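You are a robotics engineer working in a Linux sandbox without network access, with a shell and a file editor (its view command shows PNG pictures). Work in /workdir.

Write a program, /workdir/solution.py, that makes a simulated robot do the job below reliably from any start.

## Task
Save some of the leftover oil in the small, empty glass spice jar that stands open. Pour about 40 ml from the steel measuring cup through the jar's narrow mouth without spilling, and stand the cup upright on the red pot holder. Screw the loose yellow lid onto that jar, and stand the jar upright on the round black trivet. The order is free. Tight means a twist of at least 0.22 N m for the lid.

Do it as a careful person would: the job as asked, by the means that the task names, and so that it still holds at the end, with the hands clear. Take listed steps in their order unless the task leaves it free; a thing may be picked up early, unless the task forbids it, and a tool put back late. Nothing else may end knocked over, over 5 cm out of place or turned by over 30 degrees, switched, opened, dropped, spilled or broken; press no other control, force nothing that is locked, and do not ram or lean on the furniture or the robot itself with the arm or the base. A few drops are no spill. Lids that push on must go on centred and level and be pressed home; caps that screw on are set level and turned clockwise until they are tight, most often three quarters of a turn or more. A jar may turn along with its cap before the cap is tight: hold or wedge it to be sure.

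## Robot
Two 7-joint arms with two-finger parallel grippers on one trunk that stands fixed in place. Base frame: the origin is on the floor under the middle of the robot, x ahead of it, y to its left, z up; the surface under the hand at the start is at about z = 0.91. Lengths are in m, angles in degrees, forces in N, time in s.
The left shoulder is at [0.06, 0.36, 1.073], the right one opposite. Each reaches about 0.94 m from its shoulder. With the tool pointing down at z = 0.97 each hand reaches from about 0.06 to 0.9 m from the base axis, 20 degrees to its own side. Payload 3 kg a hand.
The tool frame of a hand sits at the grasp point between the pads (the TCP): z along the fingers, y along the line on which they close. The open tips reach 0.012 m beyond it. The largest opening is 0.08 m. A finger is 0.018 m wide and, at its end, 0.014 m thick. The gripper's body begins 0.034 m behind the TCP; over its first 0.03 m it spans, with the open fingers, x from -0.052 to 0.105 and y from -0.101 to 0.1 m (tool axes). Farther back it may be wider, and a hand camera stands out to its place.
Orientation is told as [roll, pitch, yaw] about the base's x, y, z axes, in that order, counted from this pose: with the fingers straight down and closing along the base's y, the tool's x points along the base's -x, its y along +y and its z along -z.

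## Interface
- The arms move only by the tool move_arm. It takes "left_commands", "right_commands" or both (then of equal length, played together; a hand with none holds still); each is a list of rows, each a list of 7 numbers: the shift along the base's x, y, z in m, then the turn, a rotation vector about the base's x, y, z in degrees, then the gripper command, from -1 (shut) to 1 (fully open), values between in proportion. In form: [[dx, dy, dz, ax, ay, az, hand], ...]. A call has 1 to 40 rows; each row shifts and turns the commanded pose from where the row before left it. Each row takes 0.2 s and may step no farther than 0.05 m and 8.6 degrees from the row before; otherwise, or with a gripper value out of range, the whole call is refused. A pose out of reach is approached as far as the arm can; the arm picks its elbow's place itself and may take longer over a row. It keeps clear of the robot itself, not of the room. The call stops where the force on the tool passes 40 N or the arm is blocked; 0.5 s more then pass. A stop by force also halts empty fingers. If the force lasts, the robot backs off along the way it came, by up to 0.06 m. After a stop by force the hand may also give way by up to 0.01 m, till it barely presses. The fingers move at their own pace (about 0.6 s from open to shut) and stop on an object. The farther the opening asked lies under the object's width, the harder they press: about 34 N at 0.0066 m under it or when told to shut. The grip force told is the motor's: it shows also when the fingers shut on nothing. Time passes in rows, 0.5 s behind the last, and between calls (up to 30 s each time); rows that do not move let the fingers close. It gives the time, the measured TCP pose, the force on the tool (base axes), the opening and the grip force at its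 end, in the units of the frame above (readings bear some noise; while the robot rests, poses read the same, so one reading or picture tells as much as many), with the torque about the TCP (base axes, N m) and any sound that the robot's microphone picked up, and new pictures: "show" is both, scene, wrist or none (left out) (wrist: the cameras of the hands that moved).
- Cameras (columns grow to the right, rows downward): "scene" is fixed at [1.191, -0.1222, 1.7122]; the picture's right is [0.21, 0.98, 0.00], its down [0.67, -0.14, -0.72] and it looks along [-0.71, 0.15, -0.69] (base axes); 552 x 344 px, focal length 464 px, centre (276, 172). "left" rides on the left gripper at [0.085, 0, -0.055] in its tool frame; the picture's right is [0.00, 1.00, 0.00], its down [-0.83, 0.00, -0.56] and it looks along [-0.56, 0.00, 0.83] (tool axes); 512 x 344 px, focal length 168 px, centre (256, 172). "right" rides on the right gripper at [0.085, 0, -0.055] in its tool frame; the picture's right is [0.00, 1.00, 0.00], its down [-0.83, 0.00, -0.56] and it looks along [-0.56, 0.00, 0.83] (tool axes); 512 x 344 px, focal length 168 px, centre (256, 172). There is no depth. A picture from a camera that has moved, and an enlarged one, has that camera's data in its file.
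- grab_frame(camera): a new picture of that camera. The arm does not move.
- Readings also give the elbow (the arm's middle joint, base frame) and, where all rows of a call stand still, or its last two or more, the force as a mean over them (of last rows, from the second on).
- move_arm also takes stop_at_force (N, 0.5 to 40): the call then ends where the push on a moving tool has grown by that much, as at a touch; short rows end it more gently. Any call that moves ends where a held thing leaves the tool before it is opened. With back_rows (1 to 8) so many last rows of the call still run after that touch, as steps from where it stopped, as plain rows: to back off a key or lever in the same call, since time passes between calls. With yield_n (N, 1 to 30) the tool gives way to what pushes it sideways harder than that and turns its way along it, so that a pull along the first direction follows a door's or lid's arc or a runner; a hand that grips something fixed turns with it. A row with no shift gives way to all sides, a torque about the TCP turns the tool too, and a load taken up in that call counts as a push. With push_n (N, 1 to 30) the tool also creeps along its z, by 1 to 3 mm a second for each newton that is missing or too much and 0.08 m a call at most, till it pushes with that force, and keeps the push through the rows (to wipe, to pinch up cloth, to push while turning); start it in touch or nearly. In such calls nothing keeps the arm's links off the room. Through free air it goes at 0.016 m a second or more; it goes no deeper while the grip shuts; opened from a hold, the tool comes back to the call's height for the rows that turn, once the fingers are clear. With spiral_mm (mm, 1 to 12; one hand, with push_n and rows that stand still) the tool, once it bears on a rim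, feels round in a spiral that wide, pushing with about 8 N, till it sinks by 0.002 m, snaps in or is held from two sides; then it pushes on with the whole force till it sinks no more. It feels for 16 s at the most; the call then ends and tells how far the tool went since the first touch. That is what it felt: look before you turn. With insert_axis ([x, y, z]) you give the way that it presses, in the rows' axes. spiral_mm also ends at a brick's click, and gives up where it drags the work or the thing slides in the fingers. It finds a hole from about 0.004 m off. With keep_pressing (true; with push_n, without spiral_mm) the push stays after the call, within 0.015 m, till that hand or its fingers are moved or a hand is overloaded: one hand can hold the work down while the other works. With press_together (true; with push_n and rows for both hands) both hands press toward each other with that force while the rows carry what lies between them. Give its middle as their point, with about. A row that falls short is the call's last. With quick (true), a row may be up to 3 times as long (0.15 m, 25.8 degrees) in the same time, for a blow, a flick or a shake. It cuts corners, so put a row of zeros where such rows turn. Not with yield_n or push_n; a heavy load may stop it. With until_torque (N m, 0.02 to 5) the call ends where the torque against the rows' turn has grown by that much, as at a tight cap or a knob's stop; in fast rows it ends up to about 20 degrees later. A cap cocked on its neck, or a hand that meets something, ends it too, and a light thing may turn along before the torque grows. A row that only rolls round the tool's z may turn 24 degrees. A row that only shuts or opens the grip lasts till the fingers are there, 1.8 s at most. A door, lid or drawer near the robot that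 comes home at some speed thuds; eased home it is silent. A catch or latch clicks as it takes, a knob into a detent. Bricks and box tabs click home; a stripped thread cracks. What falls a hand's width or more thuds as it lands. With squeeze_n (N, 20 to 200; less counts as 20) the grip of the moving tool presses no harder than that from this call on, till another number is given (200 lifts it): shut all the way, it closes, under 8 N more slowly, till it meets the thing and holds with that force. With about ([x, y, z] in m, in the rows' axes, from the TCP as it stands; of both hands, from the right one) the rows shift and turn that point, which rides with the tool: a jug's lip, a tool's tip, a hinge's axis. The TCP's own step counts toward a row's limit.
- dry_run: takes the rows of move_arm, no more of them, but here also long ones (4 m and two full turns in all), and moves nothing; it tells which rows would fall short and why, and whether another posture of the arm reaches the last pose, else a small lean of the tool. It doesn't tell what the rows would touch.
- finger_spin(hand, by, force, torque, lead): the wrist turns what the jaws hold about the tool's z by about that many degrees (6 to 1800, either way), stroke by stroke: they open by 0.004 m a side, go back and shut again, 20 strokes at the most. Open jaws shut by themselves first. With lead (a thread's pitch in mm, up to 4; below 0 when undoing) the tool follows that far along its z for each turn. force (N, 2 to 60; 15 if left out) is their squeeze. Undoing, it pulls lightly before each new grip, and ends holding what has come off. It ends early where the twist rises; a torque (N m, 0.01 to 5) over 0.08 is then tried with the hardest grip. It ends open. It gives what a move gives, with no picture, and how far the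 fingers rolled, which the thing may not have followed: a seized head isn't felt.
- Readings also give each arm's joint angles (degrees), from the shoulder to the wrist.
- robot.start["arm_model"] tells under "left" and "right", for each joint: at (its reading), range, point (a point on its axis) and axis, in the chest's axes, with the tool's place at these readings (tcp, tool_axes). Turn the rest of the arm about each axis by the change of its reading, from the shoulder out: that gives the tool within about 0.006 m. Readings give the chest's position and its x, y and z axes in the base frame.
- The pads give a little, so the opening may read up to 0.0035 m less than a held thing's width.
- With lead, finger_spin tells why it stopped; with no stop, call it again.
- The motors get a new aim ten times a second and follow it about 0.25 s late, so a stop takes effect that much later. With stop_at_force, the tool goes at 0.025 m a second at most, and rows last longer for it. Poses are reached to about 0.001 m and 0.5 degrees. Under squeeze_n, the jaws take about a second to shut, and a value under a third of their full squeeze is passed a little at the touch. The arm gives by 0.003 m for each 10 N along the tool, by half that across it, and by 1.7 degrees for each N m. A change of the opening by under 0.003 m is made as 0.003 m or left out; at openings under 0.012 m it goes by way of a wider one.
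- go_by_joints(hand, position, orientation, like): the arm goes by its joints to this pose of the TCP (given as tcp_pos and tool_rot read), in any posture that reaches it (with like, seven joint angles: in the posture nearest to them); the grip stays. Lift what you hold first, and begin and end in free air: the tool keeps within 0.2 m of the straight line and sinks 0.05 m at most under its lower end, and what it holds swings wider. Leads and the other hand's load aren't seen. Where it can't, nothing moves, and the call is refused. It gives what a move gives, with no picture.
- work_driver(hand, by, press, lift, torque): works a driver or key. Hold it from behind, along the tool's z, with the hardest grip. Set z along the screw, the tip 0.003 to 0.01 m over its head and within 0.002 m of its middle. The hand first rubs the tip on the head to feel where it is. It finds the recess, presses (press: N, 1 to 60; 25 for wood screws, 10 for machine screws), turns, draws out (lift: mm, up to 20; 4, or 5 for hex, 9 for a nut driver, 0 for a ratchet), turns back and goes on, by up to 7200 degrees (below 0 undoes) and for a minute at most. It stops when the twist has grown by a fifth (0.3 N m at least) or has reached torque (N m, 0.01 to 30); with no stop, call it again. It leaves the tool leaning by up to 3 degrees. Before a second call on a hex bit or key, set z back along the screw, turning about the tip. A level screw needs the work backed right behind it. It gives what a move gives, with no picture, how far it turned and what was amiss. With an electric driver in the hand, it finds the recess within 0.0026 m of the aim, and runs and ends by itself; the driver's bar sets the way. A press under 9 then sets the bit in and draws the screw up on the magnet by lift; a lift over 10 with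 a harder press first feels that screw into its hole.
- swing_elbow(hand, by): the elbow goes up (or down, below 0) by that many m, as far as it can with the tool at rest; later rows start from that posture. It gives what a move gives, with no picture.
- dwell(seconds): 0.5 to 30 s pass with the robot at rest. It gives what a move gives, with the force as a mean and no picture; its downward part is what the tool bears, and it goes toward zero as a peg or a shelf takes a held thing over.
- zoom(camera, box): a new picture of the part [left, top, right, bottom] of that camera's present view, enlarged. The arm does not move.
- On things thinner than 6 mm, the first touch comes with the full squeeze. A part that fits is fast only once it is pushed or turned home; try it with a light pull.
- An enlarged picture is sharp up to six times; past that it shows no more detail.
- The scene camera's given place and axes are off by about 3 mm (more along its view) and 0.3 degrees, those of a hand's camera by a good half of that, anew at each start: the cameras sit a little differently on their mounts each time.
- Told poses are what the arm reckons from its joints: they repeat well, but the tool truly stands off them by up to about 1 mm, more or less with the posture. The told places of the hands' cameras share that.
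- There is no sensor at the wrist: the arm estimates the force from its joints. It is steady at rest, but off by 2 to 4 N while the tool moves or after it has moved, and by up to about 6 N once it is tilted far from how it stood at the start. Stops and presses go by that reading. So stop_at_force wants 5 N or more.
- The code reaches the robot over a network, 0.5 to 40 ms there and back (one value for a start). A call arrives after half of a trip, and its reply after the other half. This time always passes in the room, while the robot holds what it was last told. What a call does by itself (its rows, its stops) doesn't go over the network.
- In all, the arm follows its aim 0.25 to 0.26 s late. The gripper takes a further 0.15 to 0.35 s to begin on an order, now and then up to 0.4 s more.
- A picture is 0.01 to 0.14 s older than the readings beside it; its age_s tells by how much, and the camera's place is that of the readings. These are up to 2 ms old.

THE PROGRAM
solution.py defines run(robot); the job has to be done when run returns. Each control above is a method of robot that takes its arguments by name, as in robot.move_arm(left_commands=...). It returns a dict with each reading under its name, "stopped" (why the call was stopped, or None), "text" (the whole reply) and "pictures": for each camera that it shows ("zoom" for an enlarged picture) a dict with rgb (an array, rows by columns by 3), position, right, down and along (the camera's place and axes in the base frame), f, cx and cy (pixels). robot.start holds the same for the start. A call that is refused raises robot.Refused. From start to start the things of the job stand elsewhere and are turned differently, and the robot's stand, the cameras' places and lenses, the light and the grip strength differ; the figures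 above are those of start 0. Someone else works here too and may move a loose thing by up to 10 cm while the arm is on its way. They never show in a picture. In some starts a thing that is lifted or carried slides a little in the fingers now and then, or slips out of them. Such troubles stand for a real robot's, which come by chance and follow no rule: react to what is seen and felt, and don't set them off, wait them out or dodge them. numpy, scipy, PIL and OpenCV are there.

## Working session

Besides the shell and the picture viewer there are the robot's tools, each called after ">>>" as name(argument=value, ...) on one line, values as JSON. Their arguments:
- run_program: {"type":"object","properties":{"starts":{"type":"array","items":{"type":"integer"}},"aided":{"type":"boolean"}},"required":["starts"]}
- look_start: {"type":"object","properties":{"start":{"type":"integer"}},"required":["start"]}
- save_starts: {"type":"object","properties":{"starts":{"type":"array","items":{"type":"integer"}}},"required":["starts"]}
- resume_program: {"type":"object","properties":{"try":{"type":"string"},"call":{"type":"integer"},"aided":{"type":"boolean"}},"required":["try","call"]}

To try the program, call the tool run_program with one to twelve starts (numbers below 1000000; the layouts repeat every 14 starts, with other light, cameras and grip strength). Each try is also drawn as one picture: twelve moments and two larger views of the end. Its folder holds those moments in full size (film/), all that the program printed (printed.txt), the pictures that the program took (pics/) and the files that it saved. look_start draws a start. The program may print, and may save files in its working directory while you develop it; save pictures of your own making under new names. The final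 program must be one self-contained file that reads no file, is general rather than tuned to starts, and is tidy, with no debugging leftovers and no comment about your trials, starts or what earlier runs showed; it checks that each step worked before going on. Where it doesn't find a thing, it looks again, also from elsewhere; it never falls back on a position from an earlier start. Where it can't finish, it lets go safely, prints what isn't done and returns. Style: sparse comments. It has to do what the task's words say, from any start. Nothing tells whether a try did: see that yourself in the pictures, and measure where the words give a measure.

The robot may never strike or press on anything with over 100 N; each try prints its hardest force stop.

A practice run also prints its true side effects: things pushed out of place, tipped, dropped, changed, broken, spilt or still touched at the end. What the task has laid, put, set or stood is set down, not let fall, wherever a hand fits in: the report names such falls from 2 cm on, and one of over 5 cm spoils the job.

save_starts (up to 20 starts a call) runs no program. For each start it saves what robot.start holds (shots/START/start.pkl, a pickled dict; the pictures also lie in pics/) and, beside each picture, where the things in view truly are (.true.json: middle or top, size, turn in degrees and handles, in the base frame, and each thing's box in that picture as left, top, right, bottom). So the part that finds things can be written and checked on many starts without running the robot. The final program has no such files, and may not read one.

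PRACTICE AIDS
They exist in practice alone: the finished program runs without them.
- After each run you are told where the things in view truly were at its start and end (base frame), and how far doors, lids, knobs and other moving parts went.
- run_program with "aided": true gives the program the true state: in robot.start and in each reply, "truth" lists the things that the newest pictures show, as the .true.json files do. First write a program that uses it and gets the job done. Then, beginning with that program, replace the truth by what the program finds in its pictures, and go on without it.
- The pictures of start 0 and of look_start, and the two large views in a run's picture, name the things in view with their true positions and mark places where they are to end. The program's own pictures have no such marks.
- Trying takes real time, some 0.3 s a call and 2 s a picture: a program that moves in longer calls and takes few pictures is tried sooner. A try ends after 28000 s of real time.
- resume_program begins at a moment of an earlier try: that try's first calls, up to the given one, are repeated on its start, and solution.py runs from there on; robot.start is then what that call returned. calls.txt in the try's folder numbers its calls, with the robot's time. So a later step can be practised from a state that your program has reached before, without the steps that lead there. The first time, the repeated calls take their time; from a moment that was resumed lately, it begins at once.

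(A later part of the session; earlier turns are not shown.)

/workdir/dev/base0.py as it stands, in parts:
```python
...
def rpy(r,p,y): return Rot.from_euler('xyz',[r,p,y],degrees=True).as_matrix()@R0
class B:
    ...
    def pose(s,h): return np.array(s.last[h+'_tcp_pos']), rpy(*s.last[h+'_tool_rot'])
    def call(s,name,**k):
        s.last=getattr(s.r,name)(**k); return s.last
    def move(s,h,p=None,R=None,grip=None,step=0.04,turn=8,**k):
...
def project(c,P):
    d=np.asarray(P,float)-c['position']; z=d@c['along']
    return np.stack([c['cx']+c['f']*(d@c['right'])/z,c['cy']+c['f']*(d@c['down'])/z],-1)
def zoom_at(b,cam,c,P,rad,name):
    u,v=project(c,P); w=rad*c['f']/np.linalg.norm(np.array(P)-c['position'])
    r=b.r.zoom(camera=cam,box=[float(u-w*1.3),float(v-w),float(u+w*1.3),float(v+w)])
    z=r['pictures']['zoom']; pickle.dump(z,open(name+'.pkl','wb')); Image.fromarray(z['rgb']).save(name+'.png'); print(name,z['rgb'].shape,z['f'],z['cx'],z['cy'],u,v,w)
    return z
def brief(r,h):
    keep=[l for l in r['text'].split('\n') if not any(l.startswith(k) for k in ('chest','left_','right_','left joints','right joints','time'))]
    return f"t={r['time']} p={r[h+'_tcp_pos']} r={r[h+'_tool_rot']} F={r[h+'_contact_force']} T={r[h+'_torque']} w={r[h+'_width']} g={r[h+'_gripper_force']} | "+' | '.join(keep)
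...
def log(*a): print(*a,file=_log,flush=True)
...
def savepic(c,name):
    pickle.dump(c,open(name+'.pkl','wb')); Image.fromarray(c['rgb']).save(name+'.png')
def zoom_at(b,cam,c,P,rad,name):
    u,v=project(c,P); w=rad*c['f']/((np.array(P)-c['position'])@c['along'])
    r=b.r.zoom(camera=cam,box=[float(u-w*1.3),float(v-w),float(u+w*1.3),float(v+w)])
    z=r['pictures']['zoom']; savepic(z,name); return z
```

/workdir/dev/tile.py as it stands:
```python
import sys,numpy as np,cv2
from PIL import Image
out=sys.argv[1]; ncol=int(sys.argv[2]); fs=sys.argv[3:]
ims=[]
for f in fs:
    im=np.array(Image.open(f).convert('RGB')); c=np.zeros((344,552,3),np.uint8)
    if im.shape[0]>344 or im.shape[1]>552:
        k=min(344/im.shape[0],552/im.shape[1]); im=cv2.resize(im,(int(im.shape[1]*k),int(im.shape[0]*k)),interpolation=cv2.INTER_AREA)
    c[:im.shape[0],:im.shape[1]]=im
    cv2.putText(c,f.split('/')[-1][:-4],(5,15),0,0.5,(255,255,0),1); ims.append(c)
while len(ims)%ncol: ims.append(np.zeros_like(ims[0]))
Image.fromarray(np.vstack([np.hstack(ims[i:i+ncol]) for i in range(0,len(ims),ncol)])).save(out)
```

View /workdir/dev/t.png

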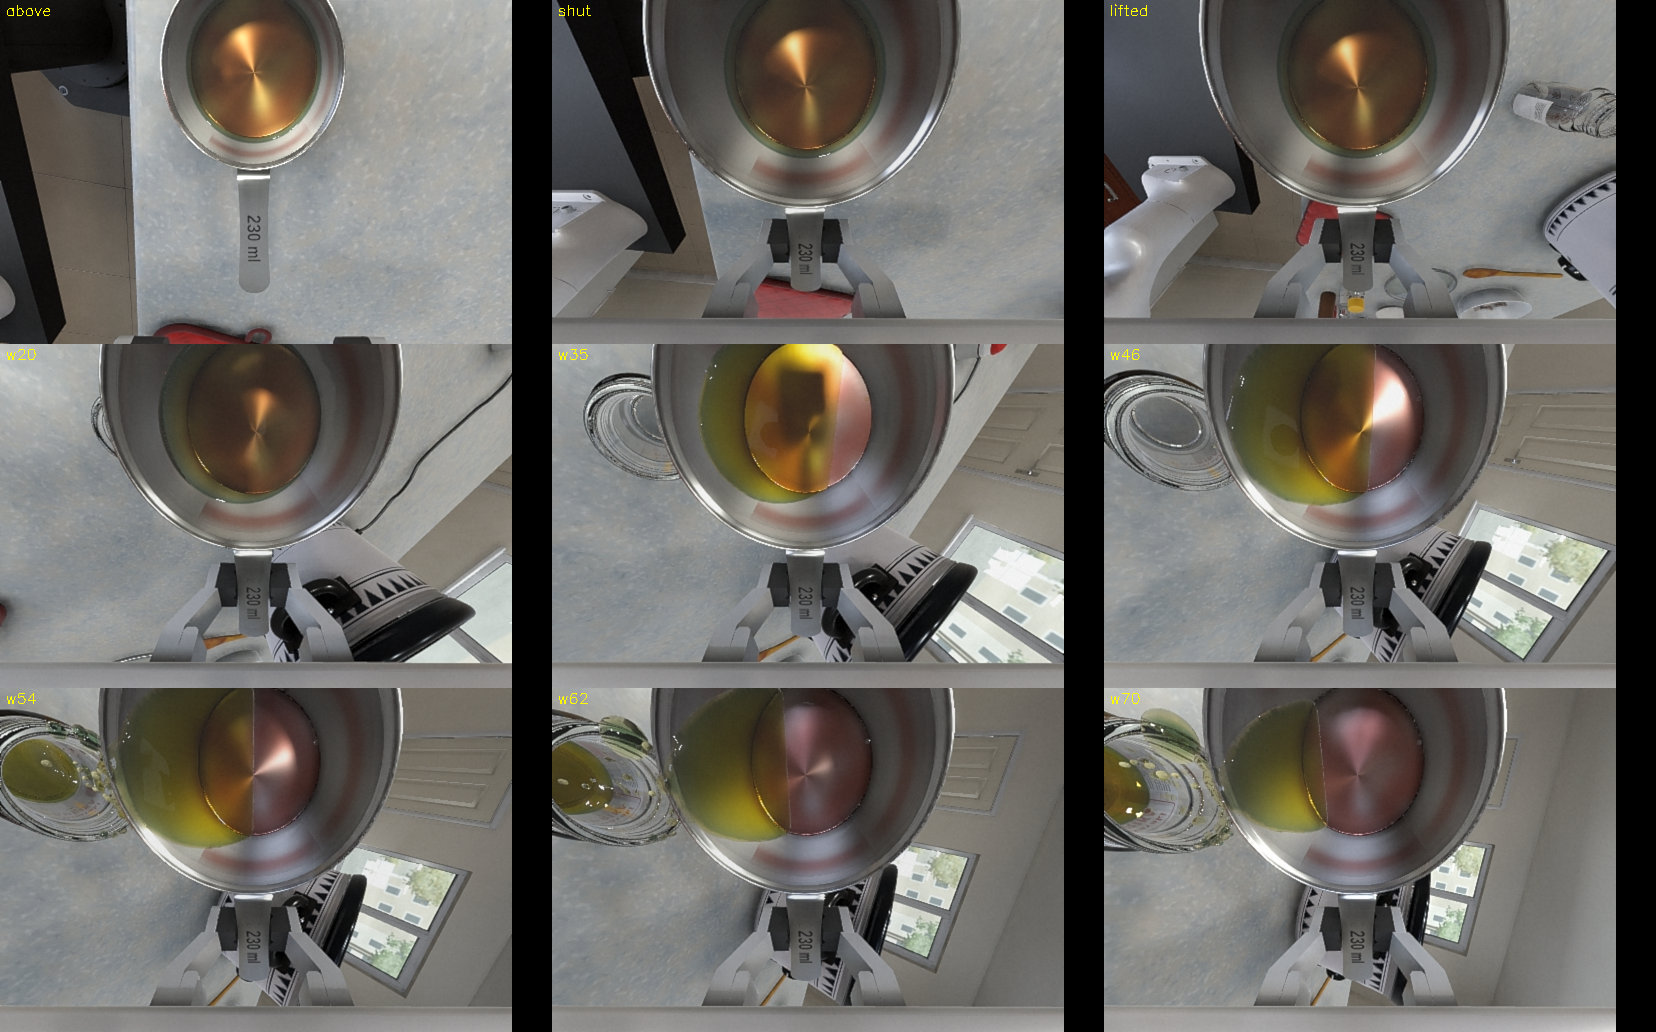

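View /workdir/dev/t2.png

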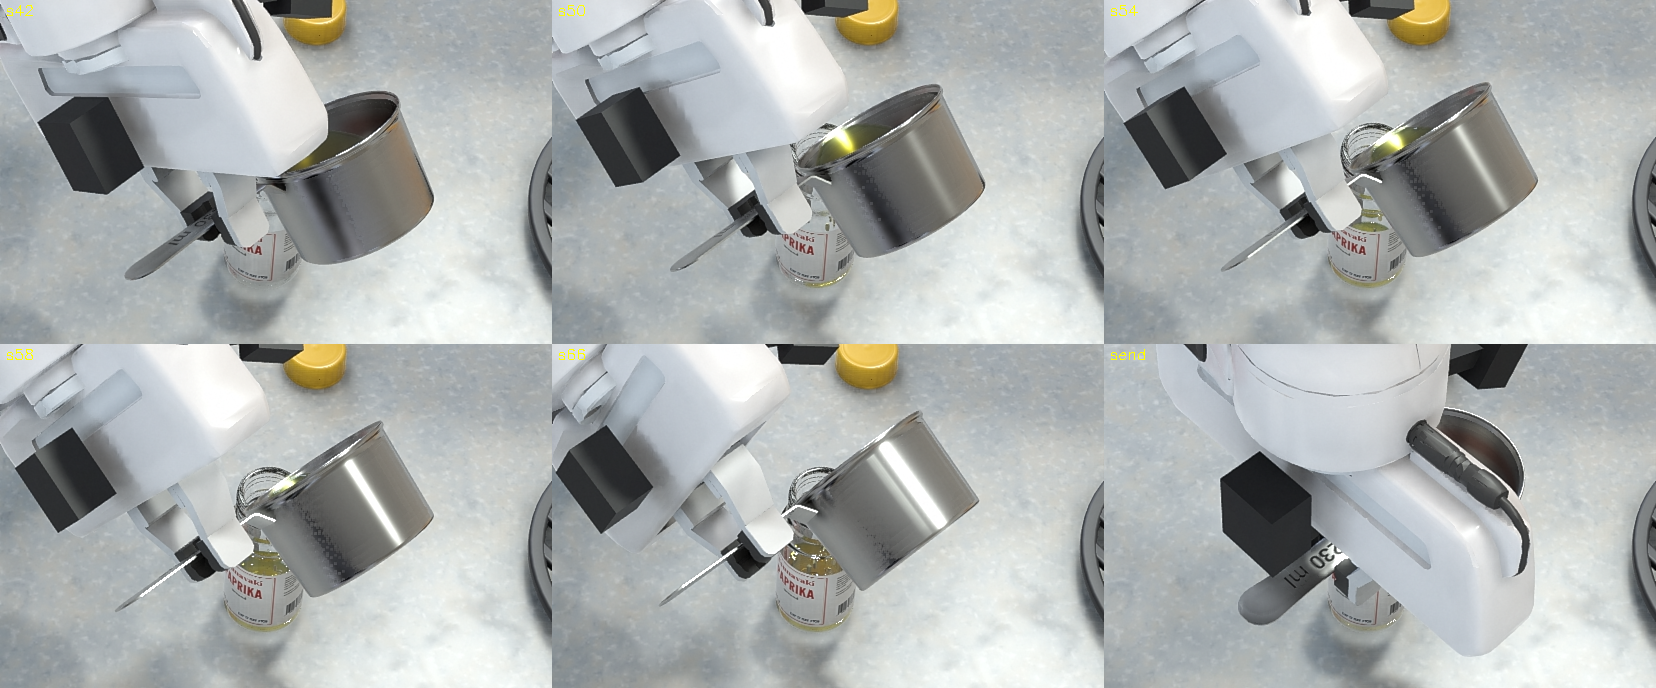

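```bash
cd /workdir/runs/005_start0; python3 -c "
from PIL import Image
import numpy as np
ims=[np.array(Image.open(f'w{a}.png').crop((0,0,160,180)).resize((400,450),Image.BICUBIC)) for a in (50,54,62,70)]
Image.fromarray(np.hstack(ims)).save('/workdir/dev/t.png')"; ls film; python3 -c "
from PIL import Image
print(Image.open('film.png').size)"
```

```text
00_0s.png
01_6s.png
02_8s.png
03_11s.png
04_18s.png
05_23s.png
06_36s.png
07_41s.png
08_47s.png
09_47s.png
10_55s.png
11_55s.png
(1280, 1000)
```

View /workdir/dev/t.png

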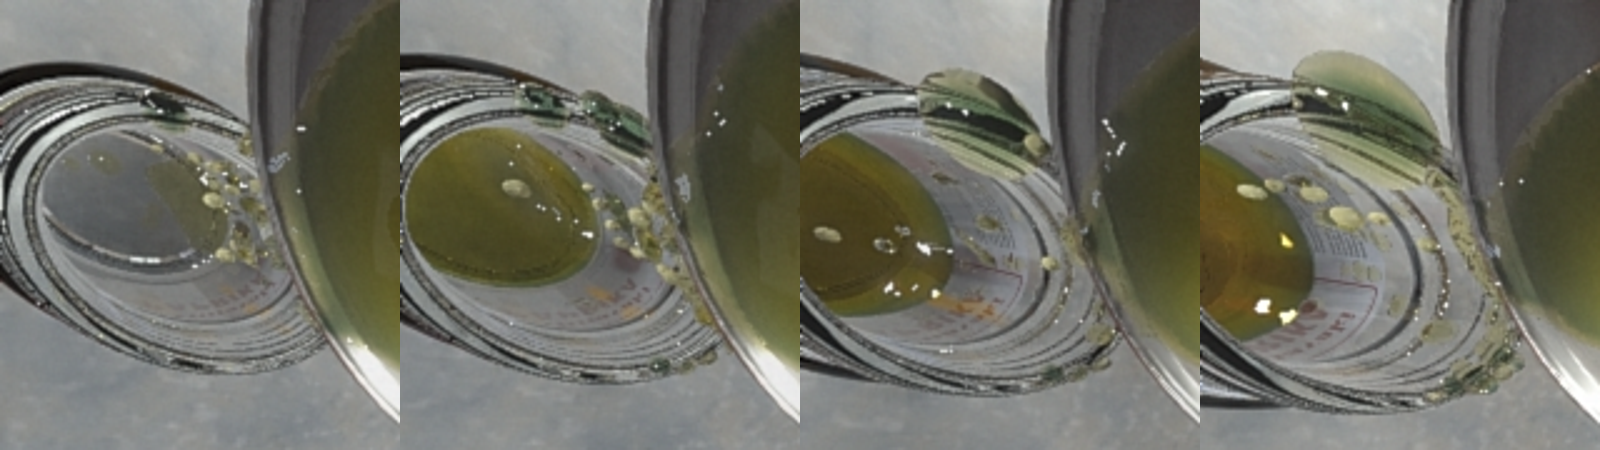

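```bash
cd /workdir; cat > dev/fing0.py <<'E'
import pickle,numpy as np,cv2,json
from PIL import Image
from scipy.spatial.transform import Rotation as Rot
R0=np.diag([-1.,1.,-1.])
ims=[]
for i in range(20):
    s=pickle.load(open(f'shots/{i}/start.pkl','rb'))
    out=[]
    for h in('left','right'):
        c=s['pictures'][h]; R=Rot.from_euler('xyz',s[h+'_tool_rot'],degrees=True).as_matrix()@R0
        out.append(np.round(1000*(R.T@(c['position']-s[h+'_tcp_pos'])),1)); out.append(np.round(R.T@c['along'],4))
    if i<8: print(i,*out, s['left_tool_rot'])
    if i<8:
        im=s['pictures']['left']['rgb']; ims.append(cv2.resize(np.hstack([im[205:275,140:205],im[205:275,307:372]]),None,fx=3,fy=3,interpolation=cv2.INTER_NEAREST))
Image.fromarray(np.vstack([np.hstack(ims[:4]),np.hstack(ims[4:])])).save('dev/t.png')
E
python3 dev/fing0.py
```

```text
0 [ 85.8   0.4 -54.4] [-5.617e-01  2.000e-04  8.274e-01] [ 85.4  -0.6 -55.6] [-5.621e-01 -3.000e-04  8.271e-01] [0.0, 0.0, 0.0]
1 [ 85.1   0.9 -54.6] [-5.610e-01  5.000e-04  8.278e-01] [ 85.7  -0.  -55.4] [-0.5604  0.0009  0.8283] [0.0, 0.0, 0.1]
2 [ 84.5   0.1 -54.7] [-0.5611 -0.      0.8277] [ 85.3   0.3 -55.5] [-0.5603  0.001   0.8282] [0.1, 0.1, 0.0]
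3 [ 84.6  -0.8 -54.5] [-0.5628 -0.0011  0.8266] [ 84.6   0.5 -55.4] [-0.5626 -0.0011  0.8268] [0.0, 0.0, 0.0]
4 [ 84.7  -0.9 -54.7] [-5.606e-01 -1.000e-04  8.281e-01] [ 84.3   0.4 -55.5] [-5.611e-01  2.000e-04  8.278e-01] [0.0, 0.1, 0.1]
5 [ 84.7  -0.5 -54.4] [-0.5628  0.0009  0.8265] [ 84.9   0.5 -55.2] [-0.5622  0.001   0.827 ] [0.0, 0.0, 0.0]
6 [ 84.4  -0.9 -54.3] [-0.5618 -0.0017  0.8273] [ 84.7   0.5 -55.1] [-5.622e-01 -8.000e-04  8.271e-01] [0.0, -0.1, 0.1]
7 [ 85.4   0.7 -54.5] [-0.5623  0.0016  0.8269] [ 85.6  -0.1 -55.5] [-0.5617  0.001   0.8273] [-0.1, 0.1, -0.1]
```

View /workdir/dev/t.png

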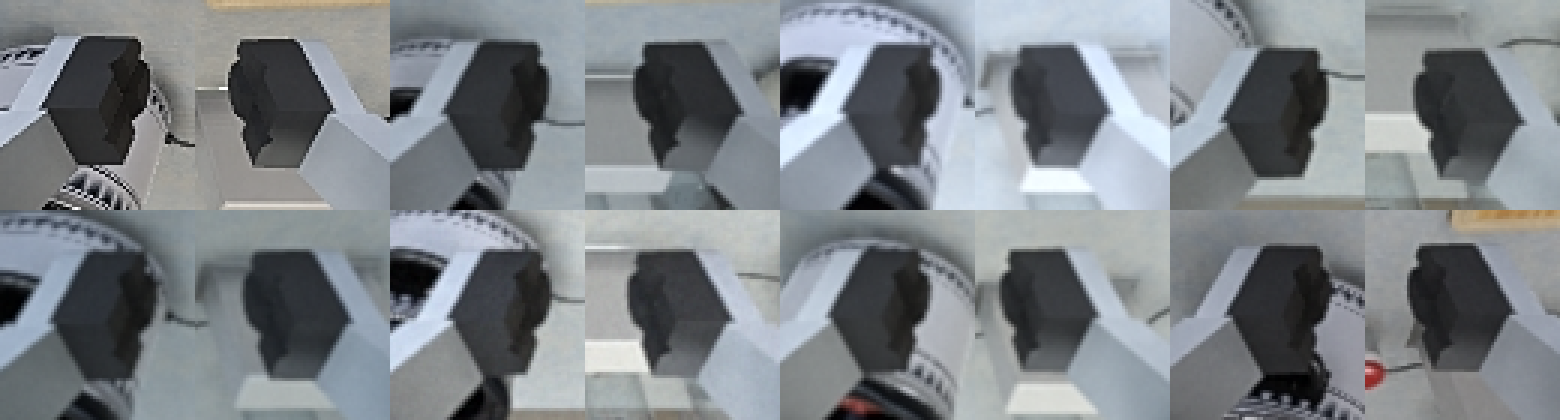

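```bash
cd /workdir; cat >> dev/base0.py <<'E'
def snap(b,h,P,rad,name,c=None):
    r=b.last
    if c is None: c=b.r.grab_frame(camera=h)['pictures'][h]
    z=zoom_at(b,h,c,P,rad,name); z['tcp']=b.pose(h); z['full']=c; savepic(z,name); return z
E
cat dev/base0.py > solution.py; cat >> solution.py <<'E'
def run(robot):
    b=B(robot); h='left'
    T={t['name']:t for t in robot.start['truth'] if 'centre' in t and not(t['name']=='lid' and t['centre'][2]>0.95)}
    jar=np.array(T['paprika jar']['centre']); lid=np.array(T['lid']['centre']); yaw=T['measuring cup']['yaw']
    d=np.array([np.cos(np.radians(yaw)),np.sin(np.radians(yaw)),0]); cup=np.array(T['measuring cup']['centre'])-0.0435*d
    log(jar,lid,cup,yaw)
    CAM=np.array([0.085,0,-0.055])
    def cam_to(P,R,**k):
        r=b.move(h,np.array(P)-R@CAM,R,show='wrist',**k); p,Rm=b.pose(h); c=r['pictures'][h]
        log(brief(r,h),np.round(1000*Rm.T@(c['position']-p),1)); return c
    b.move('right',[0.35,-0.4,1.25],rpy(0,0,0))
    for i,y in enumerate((-30,60,150)):
        c=cam_to([jar[0],jar[1],1.15],rpy(0,0,y)); snap(b,h,[jar[0],jar[1],1.0],0.028,f'jar{i}',c)
    for i,y in enumerate((150,60,-30)):
        c=cam_to([cup[0],cup[1],1.17],rpy(0,-10,y)); snap(b,h,[cup[0],cup[1],0.96],0.05,f'cup{i}',c)
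    c=cam_to([lid[0],lid[1],1.12],rpy(0,0,0)); snap(b,h,lid,0.028,f'lid0',c)
    for i,box in enumerate(([135,205,215,280],[297,205,377,280])):
        z=robot.zoom(camera=h,box=box)['pictures']['zoom']; savepic(z,f'fing{i}')
    b.move(h,[0.45,0.3,1.2],rpy(0,0,0))
    u=np.array([0.6,-0.8,0]); R=rpy(0,-50,-53)
    c=cam_to(jar-0.2*u+[0,0,0.02],R); snap(b,h,jar,0.06,'jarside',c); snap(b,h,jar+[0,0,0.035],0.025,'neckside',c)
    snap(b,h,lid,0.02,'lidside',c);snap(b,h,cup+0.04*d,0.075,'cupside',c)
E
```

```text
(no output)
```

>>> run_program(starts=[0], aided=true)

```text
start 0: the program crashed; ended at 17 s after 11 calls; force stops 0; side effects: none; picture: runs/006_start0/film.png
truly, at the start (base frame, m): measuring cup middle [0.466, -0.008, 0.936], turned -79.0 degrees; paprika jar middle [0.683, 0.045, 0.96], turned 35.0 degrees; pot holder middle [0.484, -0.272, 0.916], turned -13.0 degrees; trivet top [0.718, 0.281, 0.928], turned 23.0 degrees; lid middle [0.52, 0.12, 0.919], turned 90.0 degrees; lid middle [0.54, -0.43, 1.004], turned 90.0 degrees; trivet middle [0.718, 0.281, 0.919], turned 23.0 degrees; oregano jar middle [0.54, -0.43, 0.96], turned 90.0 degrees
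truly, at the end (base frame, m): measuring cup middle [0.466, -0.008, 0.936], turned -79.0 degrees; paprika jar middle [0.683, 0.045, 0.96], turned 35.0 degrees; pot holder middle [0.484, -0.272, 0.916], turned -13.0 degrees; trivet top [0.718, 0.281, 0.928], turned 23.0 degrees; lid middle [0.52, 0.12, 0.919], turned 90.0 degrees; lid middle [0.54, -0.43, 1.004], turned 90.0 degrees; trivet middle [0.718, 0.281, 0.919], turned 23.0 degrees; oregano jar middle [0.54, -0.43, 0.96], turned 90.0 degrees; pepper mill middle [0.48, -0.65, 1.0], turned 90.0 degrees; salt shaker middle [0.53, -0.57, 0.954], turned 90.0 degrees; lid middle [0.5, -0.75, 1.087], turned 90.0 degrees
truly, parts that move: heat dial turns from 0 (shut) to 180 (open) degrees: 0 at the start, 0 to 0 on the way, 0 at the end; kitchen timer's dial turns from 0 (shut) to 355 (open) degrees: 0 at the start, 0 to 0 on the way, 0 at the end
Traceback (most recent call last):
  File "solution.py", line 72, in run
    c=cam_to([cup[0],cup[1],1.17],rpy(0,-10,y)); snap(b,h,[cup[0],cup[1],0.96],0.05,f'cup{i}',c)
                                                 ~~~~^^^^^^^^^^^^^^^^^^^^^^^^^^^^^^^^^^^^^^^^^^^
  File "solution.py", line 57, in snap
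    z=zoom_at(b,h,c,P,rad,name); z['tcp']=b.pose(h); z['full']=c; savepic(z,name); return z
  File "solution.py", line 52, in zoom_at
    r=b.r.zoom(camera=cam,box=[float(u-w*1.3),float(v-w),float(u+w*1.3),float(v+w)])
Refused: -46.495355539248976 is not a number from 0 to 344
```

```bash
cd /workdir; d=$(ls -d runs/* | tail -1); cut -c1-60,120-300 $d/log.txt; cd $d; python3 ../../dev/tile.py /workdir/dev/t.png 3 jar0.png jar2.png cup0.png lid0.png fing0.png jarside.png neckside.png lidside.png cupside.png
```

```text
[0.683 0.045 0.96 ] [0.52  0.12  0.919] [0.45769981 0.034700
t=5.0 p=[0.7444, 0.0128, 1.1021] r=[0.0, -0.3, -28.8] F=[1.9d out of reach, approached as far as the arm can: row 11 (row 11: the arm is stretched; short by 0.017 m and 1.0 degrees) [ 86.1   0.3 -54.4]
t=8.2 p=[0.725, 0.1181, 1.0945] r=[0.1, 0.3, 60.3] F=[-1.1,   0.9 -54.5]
t=12.2 p=[0.6315, 0.0936, 1.0943] r=[0.1, 0.0, 133.2] F=[-0. hand out of reach, approached as far as the arm can: row 11 (row 11: joint 7 at its end (1 is at the shoulder); short by 0.01 m and 7.0 degrees) [ 83.8   0.2 -54.4]
t=14.2 p=[0.5944, 0.092, 1.0995] r=[0.1, -1.6, 135.0] F=[0.0nd out of reach, approached as far as the arm can: row 2 (row 2: joint 2, 7 at its end (1 is at the shoulder); short by 0.036 m and 3.0 degrees) [ 84.3   0.2 -54.8]
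t=17.1 p=[0.5048, 0.1151, 1.1313] r=[0.2, -9.9, 59.9] F=[-0.1   1.2 -54.3]Traceback (most recent call last):
  File "/workdir/runs/006_start0/../../dev/tile.py", line 6, in <module>
    im=np.array(Image.open(f).convert('RGB')); c=np.zeros((344,552,3),np.uint8)
                ~~~~~~~~~~^^^
    fp = builtins.open(filename, "rb")
FileNotFoundError: [Errno 2] No such file or directory: 'lid0.png'
```

View /workdir/dev/t.png

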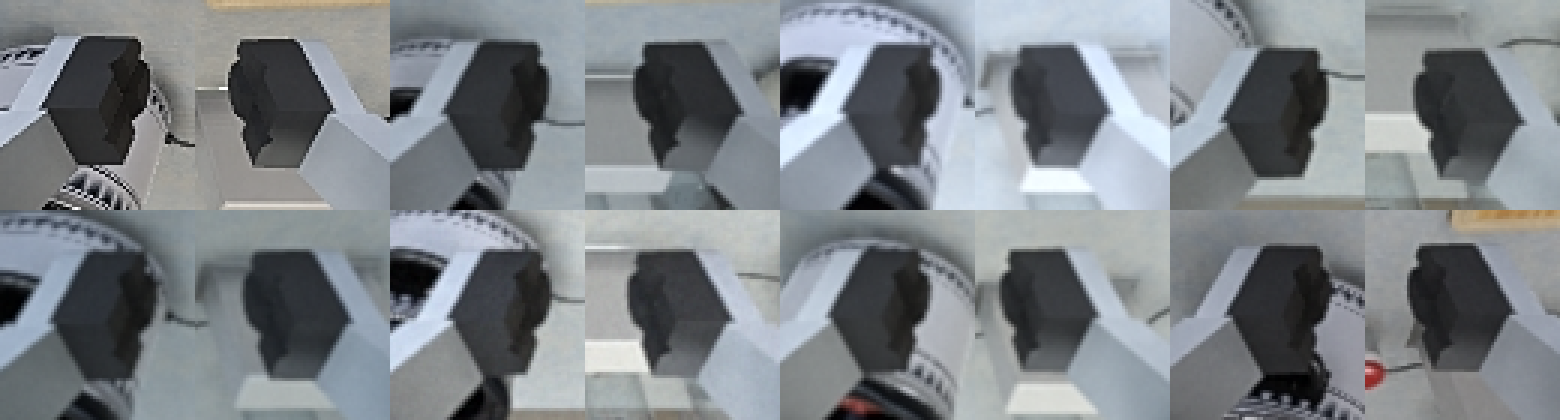

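```bash
cd /workdir; cat >> dev/base0.py <<'E'
def zoom_at(b,cam,c,P,rad,name):
    u,v=project(c,P); w=rad*c['f']/((np.array(P)-c['position'])@c['along']); H,W=c['rgb'].shape[:2]
    w=min(w,H/2); u=np.clip(u,w,W-w); v=np.clip(v,w,H-w)
    r=b.r.zoom(camera=cam,box=[float(u-w),float(v-w),float(u+w),float(v+w)])
    z=r['pictures']['zoom']; savepic(z,name); return z
E
sed -n '/^def run/,$p' solution.py | sed 's/(-30,60,150)/(0,90,-90,-180)/; s/(150,60,-30)/(-180,-90,0)/; s/rpy(0,-10,y)/rpy(0,10,y)/' > dev/r.py; cat dev/base0.py dev/r.py > solution.py
python3 - <<'E'
s=open('/workdir/solution.py').read()
s=s.replace("""    for i,y in enumerate((0,90,-90,-180)):
""","""    for i,y in enumerate((80,-10,-100,-190)):
""").replace("(-180,-90,0)","(-190,-100,-10)")
open('/workdir/solution.py','w').write(s)
E
```

```text
(no output)
```

>>> run_program(starts=[4], aided=true)

```text
start 4: the program ran to its end; ended at 31 s after 25 calls; force stops 0; side effects: none; picture: runs/007_start4/film.png
truly, at the start (base frame, m): measuring cup middle [0.442, 0.011, 0.936], turned 46.0 degrees; paprika jar middle [0.57, 0.062, 0.96], turned 164.0 degrees; pot holder middle [0.53, -0.24, 0.916], turned 90.0 degrees; trivet top [0.563, 0.347, 0.928], turned -110.0 degrees; trivet middle [0.563, 0.347, 0.919], turned -110.0 degrees; lid middle [0.49, -0.38, 1.004], turned 90.0 degrees; lid middle [0.47, 0.17, 0.919], turned 90.0 degrees; oregano jar middle [0.49, -0.38, 0.96], turned 90.0 degrees
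truly, at the end (base frame, m): measuring cup middle [0.442, 0.011, 0.936], turned 46.0 degrees; paprika jar middle [0.57, 0.062, 0.96], turned 164.0 degrees; pot holder middle [0.53, -0.24, 0.916], turned 90.0 degrees; trivet top [0.563, 0.347, 0.928], turned -110.0 degrees; lid middle [0.47, 0.17, 0.919], turned 90.0 degrees; trivet middle [0.563, 0.347, 0.919], turned -110.0 degrees; lid middle [0.49, -0.38, 1.004], turned 90.0 degrees; oregano jar middle [0.49, -0.38, 0.96], turned 90.0 degrees; pepper mill middle [0.43, -0.6, 1.0], turned 90.0 degrees; salt shaker middle [0.48, -0.52, 0.954], turned 90.0 degrees; lid middle [0.45, -0.7, 1.087], turned 90.0 degrees; hot sauce bottle middle [0.45, -0.7, 1.001], turned 90.0 degrees
truly, parts that move: heat dial turns from 0 (shut) to 180 (open) degrees: 0 at the start, 0 to 0 on the way, 0 at the end
```

```bash
cd /workdir; d=$(ls -d runs/* | tail -1); cut -c1-60,120-300 $d/log.txt; cd $d; python3 ../../dev/tile.py /workdir/dev/t.png 3 jar0.png jar2.png cup0.png lid0.png fing0.png jarside.png neckside.png lidside.png cupside.png
```

```text
[0.57  0.062 0.96 ] [0.47  0.17  0.919] [ 0.41178236 -0.0202
t=4.5 p=[0.5844, 0.1443, 1.0956] r=[-0.1, 0.1, 80.3] F=[-1.5  -0.3 -54.4]
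t=7.8 p=[0.6542, 0.048, 1.095] r=[-0.1, 0.0, -10.6] F=[-0.8,0.8 -54.4]
t=11.1 p=[0.5556, -0.0221, 1.0949] r=[0.3, 0.1, -99.8] F=[-01   0.8 -54.6]
t=14.4 p=[0.4859, 0.0758, 1.095] r=[-0.1, -0.1, 169.9] F=[-0  0.5 -54.6]
t=16.3 p=[0.3394, -0.0064, 1.1006] r=[-0.1, 10.0, 170.4] F=[4   0.9 -54.5]
t=19.5 p=[0.399, -0.0934, 1.1009] r=[0.1, 10.2, -99.9] F=[-02   0.5 -54.6]
t=22.9 p=[0.4852, -0.033, 1.1017] r=[0.0, 9.8, -10.2] F=[-1.  -0.6 -54.3]
t=25.0 p=[0.5547, 0.1703, 1.0649] r=[-0.2, -0.1, -0.4] F=[0.0.8 -54.3]
t=29.9 p=[0.5079, 0.1452, 1.0102] r=[0.6, -49.7, -53.0] F=[09  -0.4 -54. ]
```

View /workdir/dev/t.png

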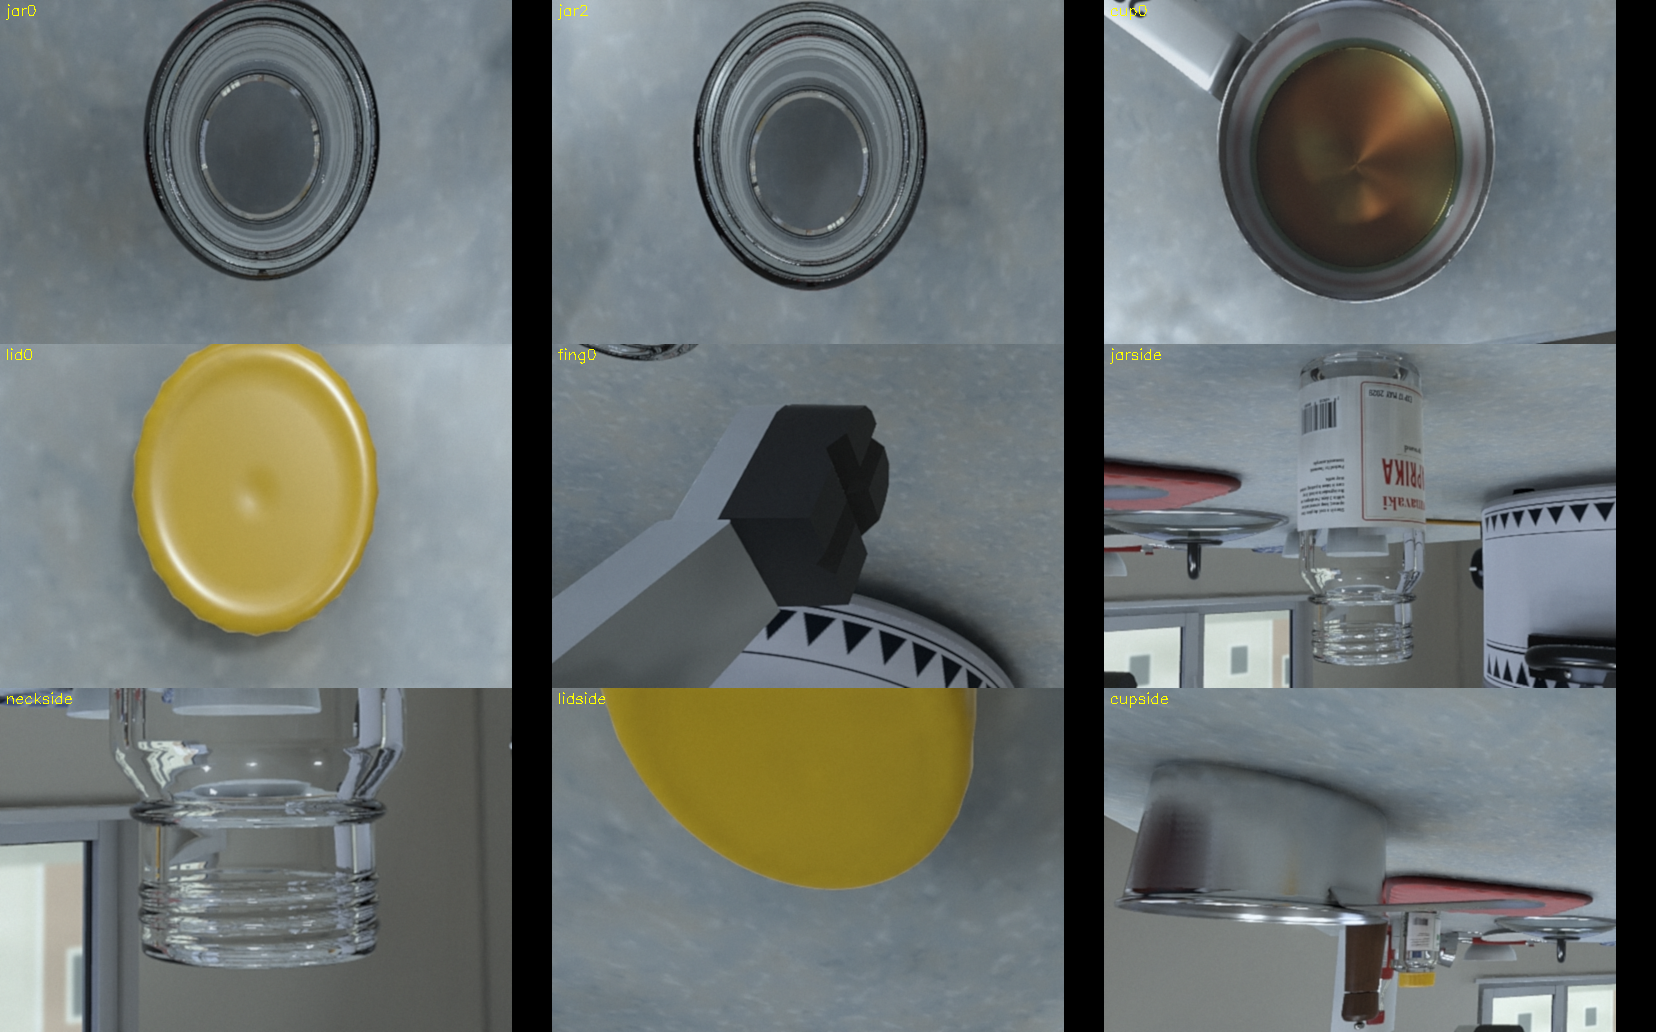

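```bash
cd /workdir; cat > dev/meas.py <<'E'
import pickle,numpy as np,cv2
from PIL import Image
def project(c,P):
    d=np.asarray(P,float)-c['position']; z=d@c['along']
    return np.stack([c['cx']+c['f']*(d@c['right'])/z,c['cy']+c['f']*(d@c['down'])/z],-1)
def rect(c,O,a,b,ra,rb,px):
    s=np.arange(ra[0],ra[1],px); t=np.arange(rb[1],rb[0],-px)
    P=np.array(O)+s[None,:,None]*np.array(a)+t[:,None,None]*np.array(b)
    uv=(project(c,P)-0.5).astype(np.float32)
    im=cv2.remap(c['rgb'],uv[...,0],uv[...,1],cv2.INTER_CUBIC)
    for v in np.arange(np.ceil(rb[0]*200)/200,rb[1],0.005):
        y=int(round((rb[1]-v)/px)); cv2.line(im,(0,y),(12,y),(255,255,0),1); cv2.putText(im,f'{v*1000:.0f}',(14,y+4),0,0.35,(255,255,0),1)
    for v in np.arange(np.ceil(ra[0]*200)/200,ra[1],0.005):
        x=int(round((v-ra[0])/px)); cv2.line(im,(x,0),(x,12),(255,255,0),1); 
        if round(v*1000)%10==0: cv2.putText(im,f'{v*1000:.0f}',(x-8,24),0,0.35,(255,255,0),1)
    return im
L=lambda n:pickle.load(open(n,'rb'))
if __name__=='__main__':
    d='runs/007_start4/'
    c=L(d+'jarside.pkl'); J=np.array([0.57,0.062,0.91]); u=J-c['position']; u[2]=0; u/=np.linalg.norm(u); a=np.cross(u,[0,0,1])
    A=rect(c,J,a,[0,0,1],(-0.032,0.032),(-0.008,0.108),0.000145)
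    c=L(d+'cupside.pkl'); C=np.array([0.4118,-0.0203,0.91]); u=C-c['position']; u[2]=0; u/=np.linalg.norm(u); a=np.cross(u,[0,0,1])
    B=rect(c,C,a,[0,0,1],(-0.05,0.05),(-0.006,0.060),0.000165)
    hd=np.array([np.cos(np.radians(46)),np.sin(np.radians(46)),0])
    B2=rect(c,C,hd,[0,0,1],(0.03,0.13),(-0.002,0.064),0.000165)
    c=L(d+'jar2.pkl'); T=rect(c,J+[0,0,0.1],[1,0,0],[0,1,0],(-0.024,0.024),(-0.024,0.024),0.00012)
    c=L(d+'cup1.pkl'); T2=rect(c,C+[0,0,0.052],[1,0,0],[0,1,0],(-0.044,0.044),(-0.044,0.044),0.00022)
    o=np.zeros((802,1460,3),np.uint8)
    for im,(y,x) in ((A,(0,0)),(B,(0,445)),(B2,(401,445)),(T,(0,1055)),(T2,(401,1055))): o[y:y+im.shape[0],x:x+im.shape[1]]=im
    Image.fromarray(o).save('dev/t.png')
E
python3 dev/meas.py
```

```text
(no output)
```

View /workdir/dev/t.png

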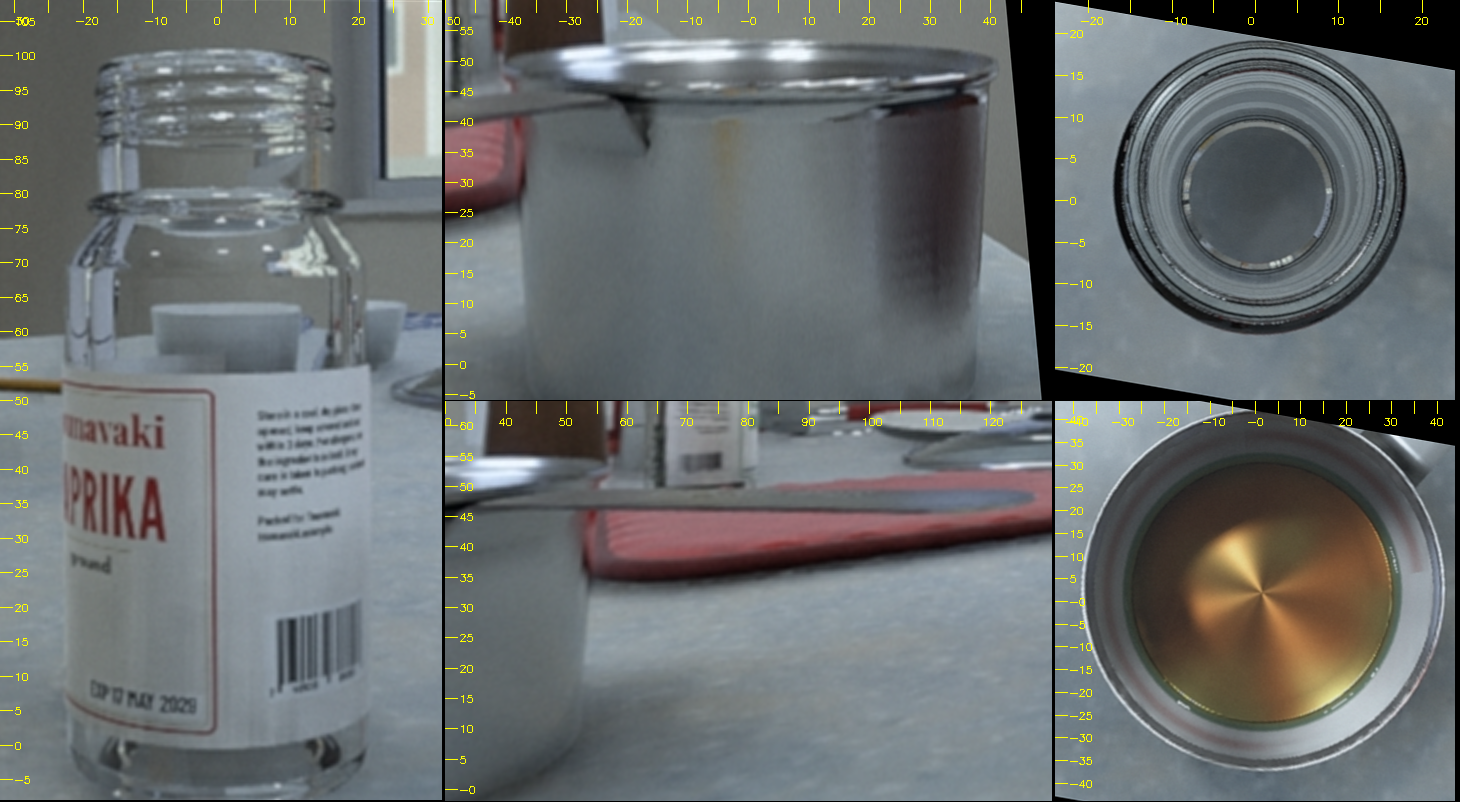

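```bash
cd /workdir; cat dev/base0.py > solution.py; cat >> solution.py <<'E'
def run(robot):
    b=B(robot); h='left'; b.grip['left']=-1
    sc=robot.grab_frame(camera='scene')['pictures']['scene']
    def tr():
        r=robot.grab_frame(camera='scene'); log('   ',[(t['name'],t['centre'],t['yaw'],t['tilt']) for t in r['truth'] if t['name'] in('lid','paprika jar') and t['centre'][1]>-0.3])
    p,R=b.pose(h)
    r=b.move(h,p+[0,0,0.12],R,step=0.01); log(brief(r,h)); tr()
    r=b.move(h,[0.56,0.06,1.13],rpy(0,0,-30),step=0.01,turn=4); log(brief(r,h)); tr()
    r=b.move(h,[0.56,0.06,1.13],rpy(0,0,60),step=0.01,turn=4); log(brief(r,h),r['left_joint angles']); tr()
    beta=45; u=np.array([np.cos(np.radians(beta)),np.sin(np.radians(beta)),0]); g=np.array([0.56,0.06,1.13-0.1008+0.028])
    r=b.move('right',g-0.12*u+[-0.0,-0.05,0.1],rpy(0,-90,beta)); log(brief(r,'right'),r['right_joint angles'])
    r=b.move('right',g-0.08*u,rpy(0,-90,beta),show='wrist'); log(brief(r,'right'),r['right_joint angles']); savepic(r['pictures']['right'],'pre')
    r=b.move('right',g,rpy(0,-90,beta),step=0.01,show='wrist'); log(brief(r,'right'),r['right_joint angles']); savepic(r['pictures']['right'],'at')
    r=b.move('right',grip=-1); log(brief(r,'right')); log(brief(r,h)); tr()
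    zoom_at(b,'scene',sc,g+[0,0,0.03],0.16,'hold')
    for i in range(14):
        r=b.call('move_arm',left_commands=[[0,0,0,0,0,-2,-1]]*5); log(r['left_tool_rot'],r['left_torque'],r['right_torque'],r['left_contact_force'],r['right_tool_rot'],r['stopped'],[l for l in r['text'].split('\n') if 'ound' in l or 'heard' in l]); tr()
E
```

```text
(no output)
```

>>> resume_program(try="004_start0", call=40, aided=true)

```text
start 0: the program ran to its end; ended at 165 s after 41 calls; force stops 0; side effects: spice jar/cap is still touched; picture: runs/008_start0/film.png
truly, at the start (base frame, m): measuring cup middle [0.466, -0.008, 0.936], turned -79.0 degrees; paprika jar middle [0.683, 0.045, 0.96], turned 35.0 degrees; pot holder middle [0.484, -0.272, 0.916], turned -13.0 degrees; trivet top [0.718, 0.281, 0.928], turned 23.0 degrees; lid middle [0.52, 0.12, 0.919], turned 90.0 degrees; lid middle [0.54, -0.43, 1.004], turned 90.0 degrees; trivet middle [0.718, 0.281, 0.919], turned 23.0 degrees; oregano jar middle [0.54, -0.43, 0.96], turned 90.0 degrees
truly, at the end (base frame, m): measuring cup middle [0.466, -0.008, 0.936], turned -79.0 degrees; paprika jar middle [0.561, 0.061, 1.079], turned -32.0 degrees; pot holder middle [0.484, -0.272, 0.916], turned -13.0 degrees; trivet top [0.718, 0.281, 0.928], turned 23.0 degrees; lid middle [0.561, 0.061, 1.124], turned 131.0 degrees; trivet middle [0.718, 0.281, 0.919], turned 23.0 degrees; lid middle [0.54, -0.43, 1.004], turned 90.0 degrees; oregano jar middle [0.54, -0.43, 0.96], turned 90.0 degrees
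truly, parts that move: heat dial turns from 0 (shut) to 180 (open) degrees: 0 at the start, 0 to 0 on the way, 0 at the end
```

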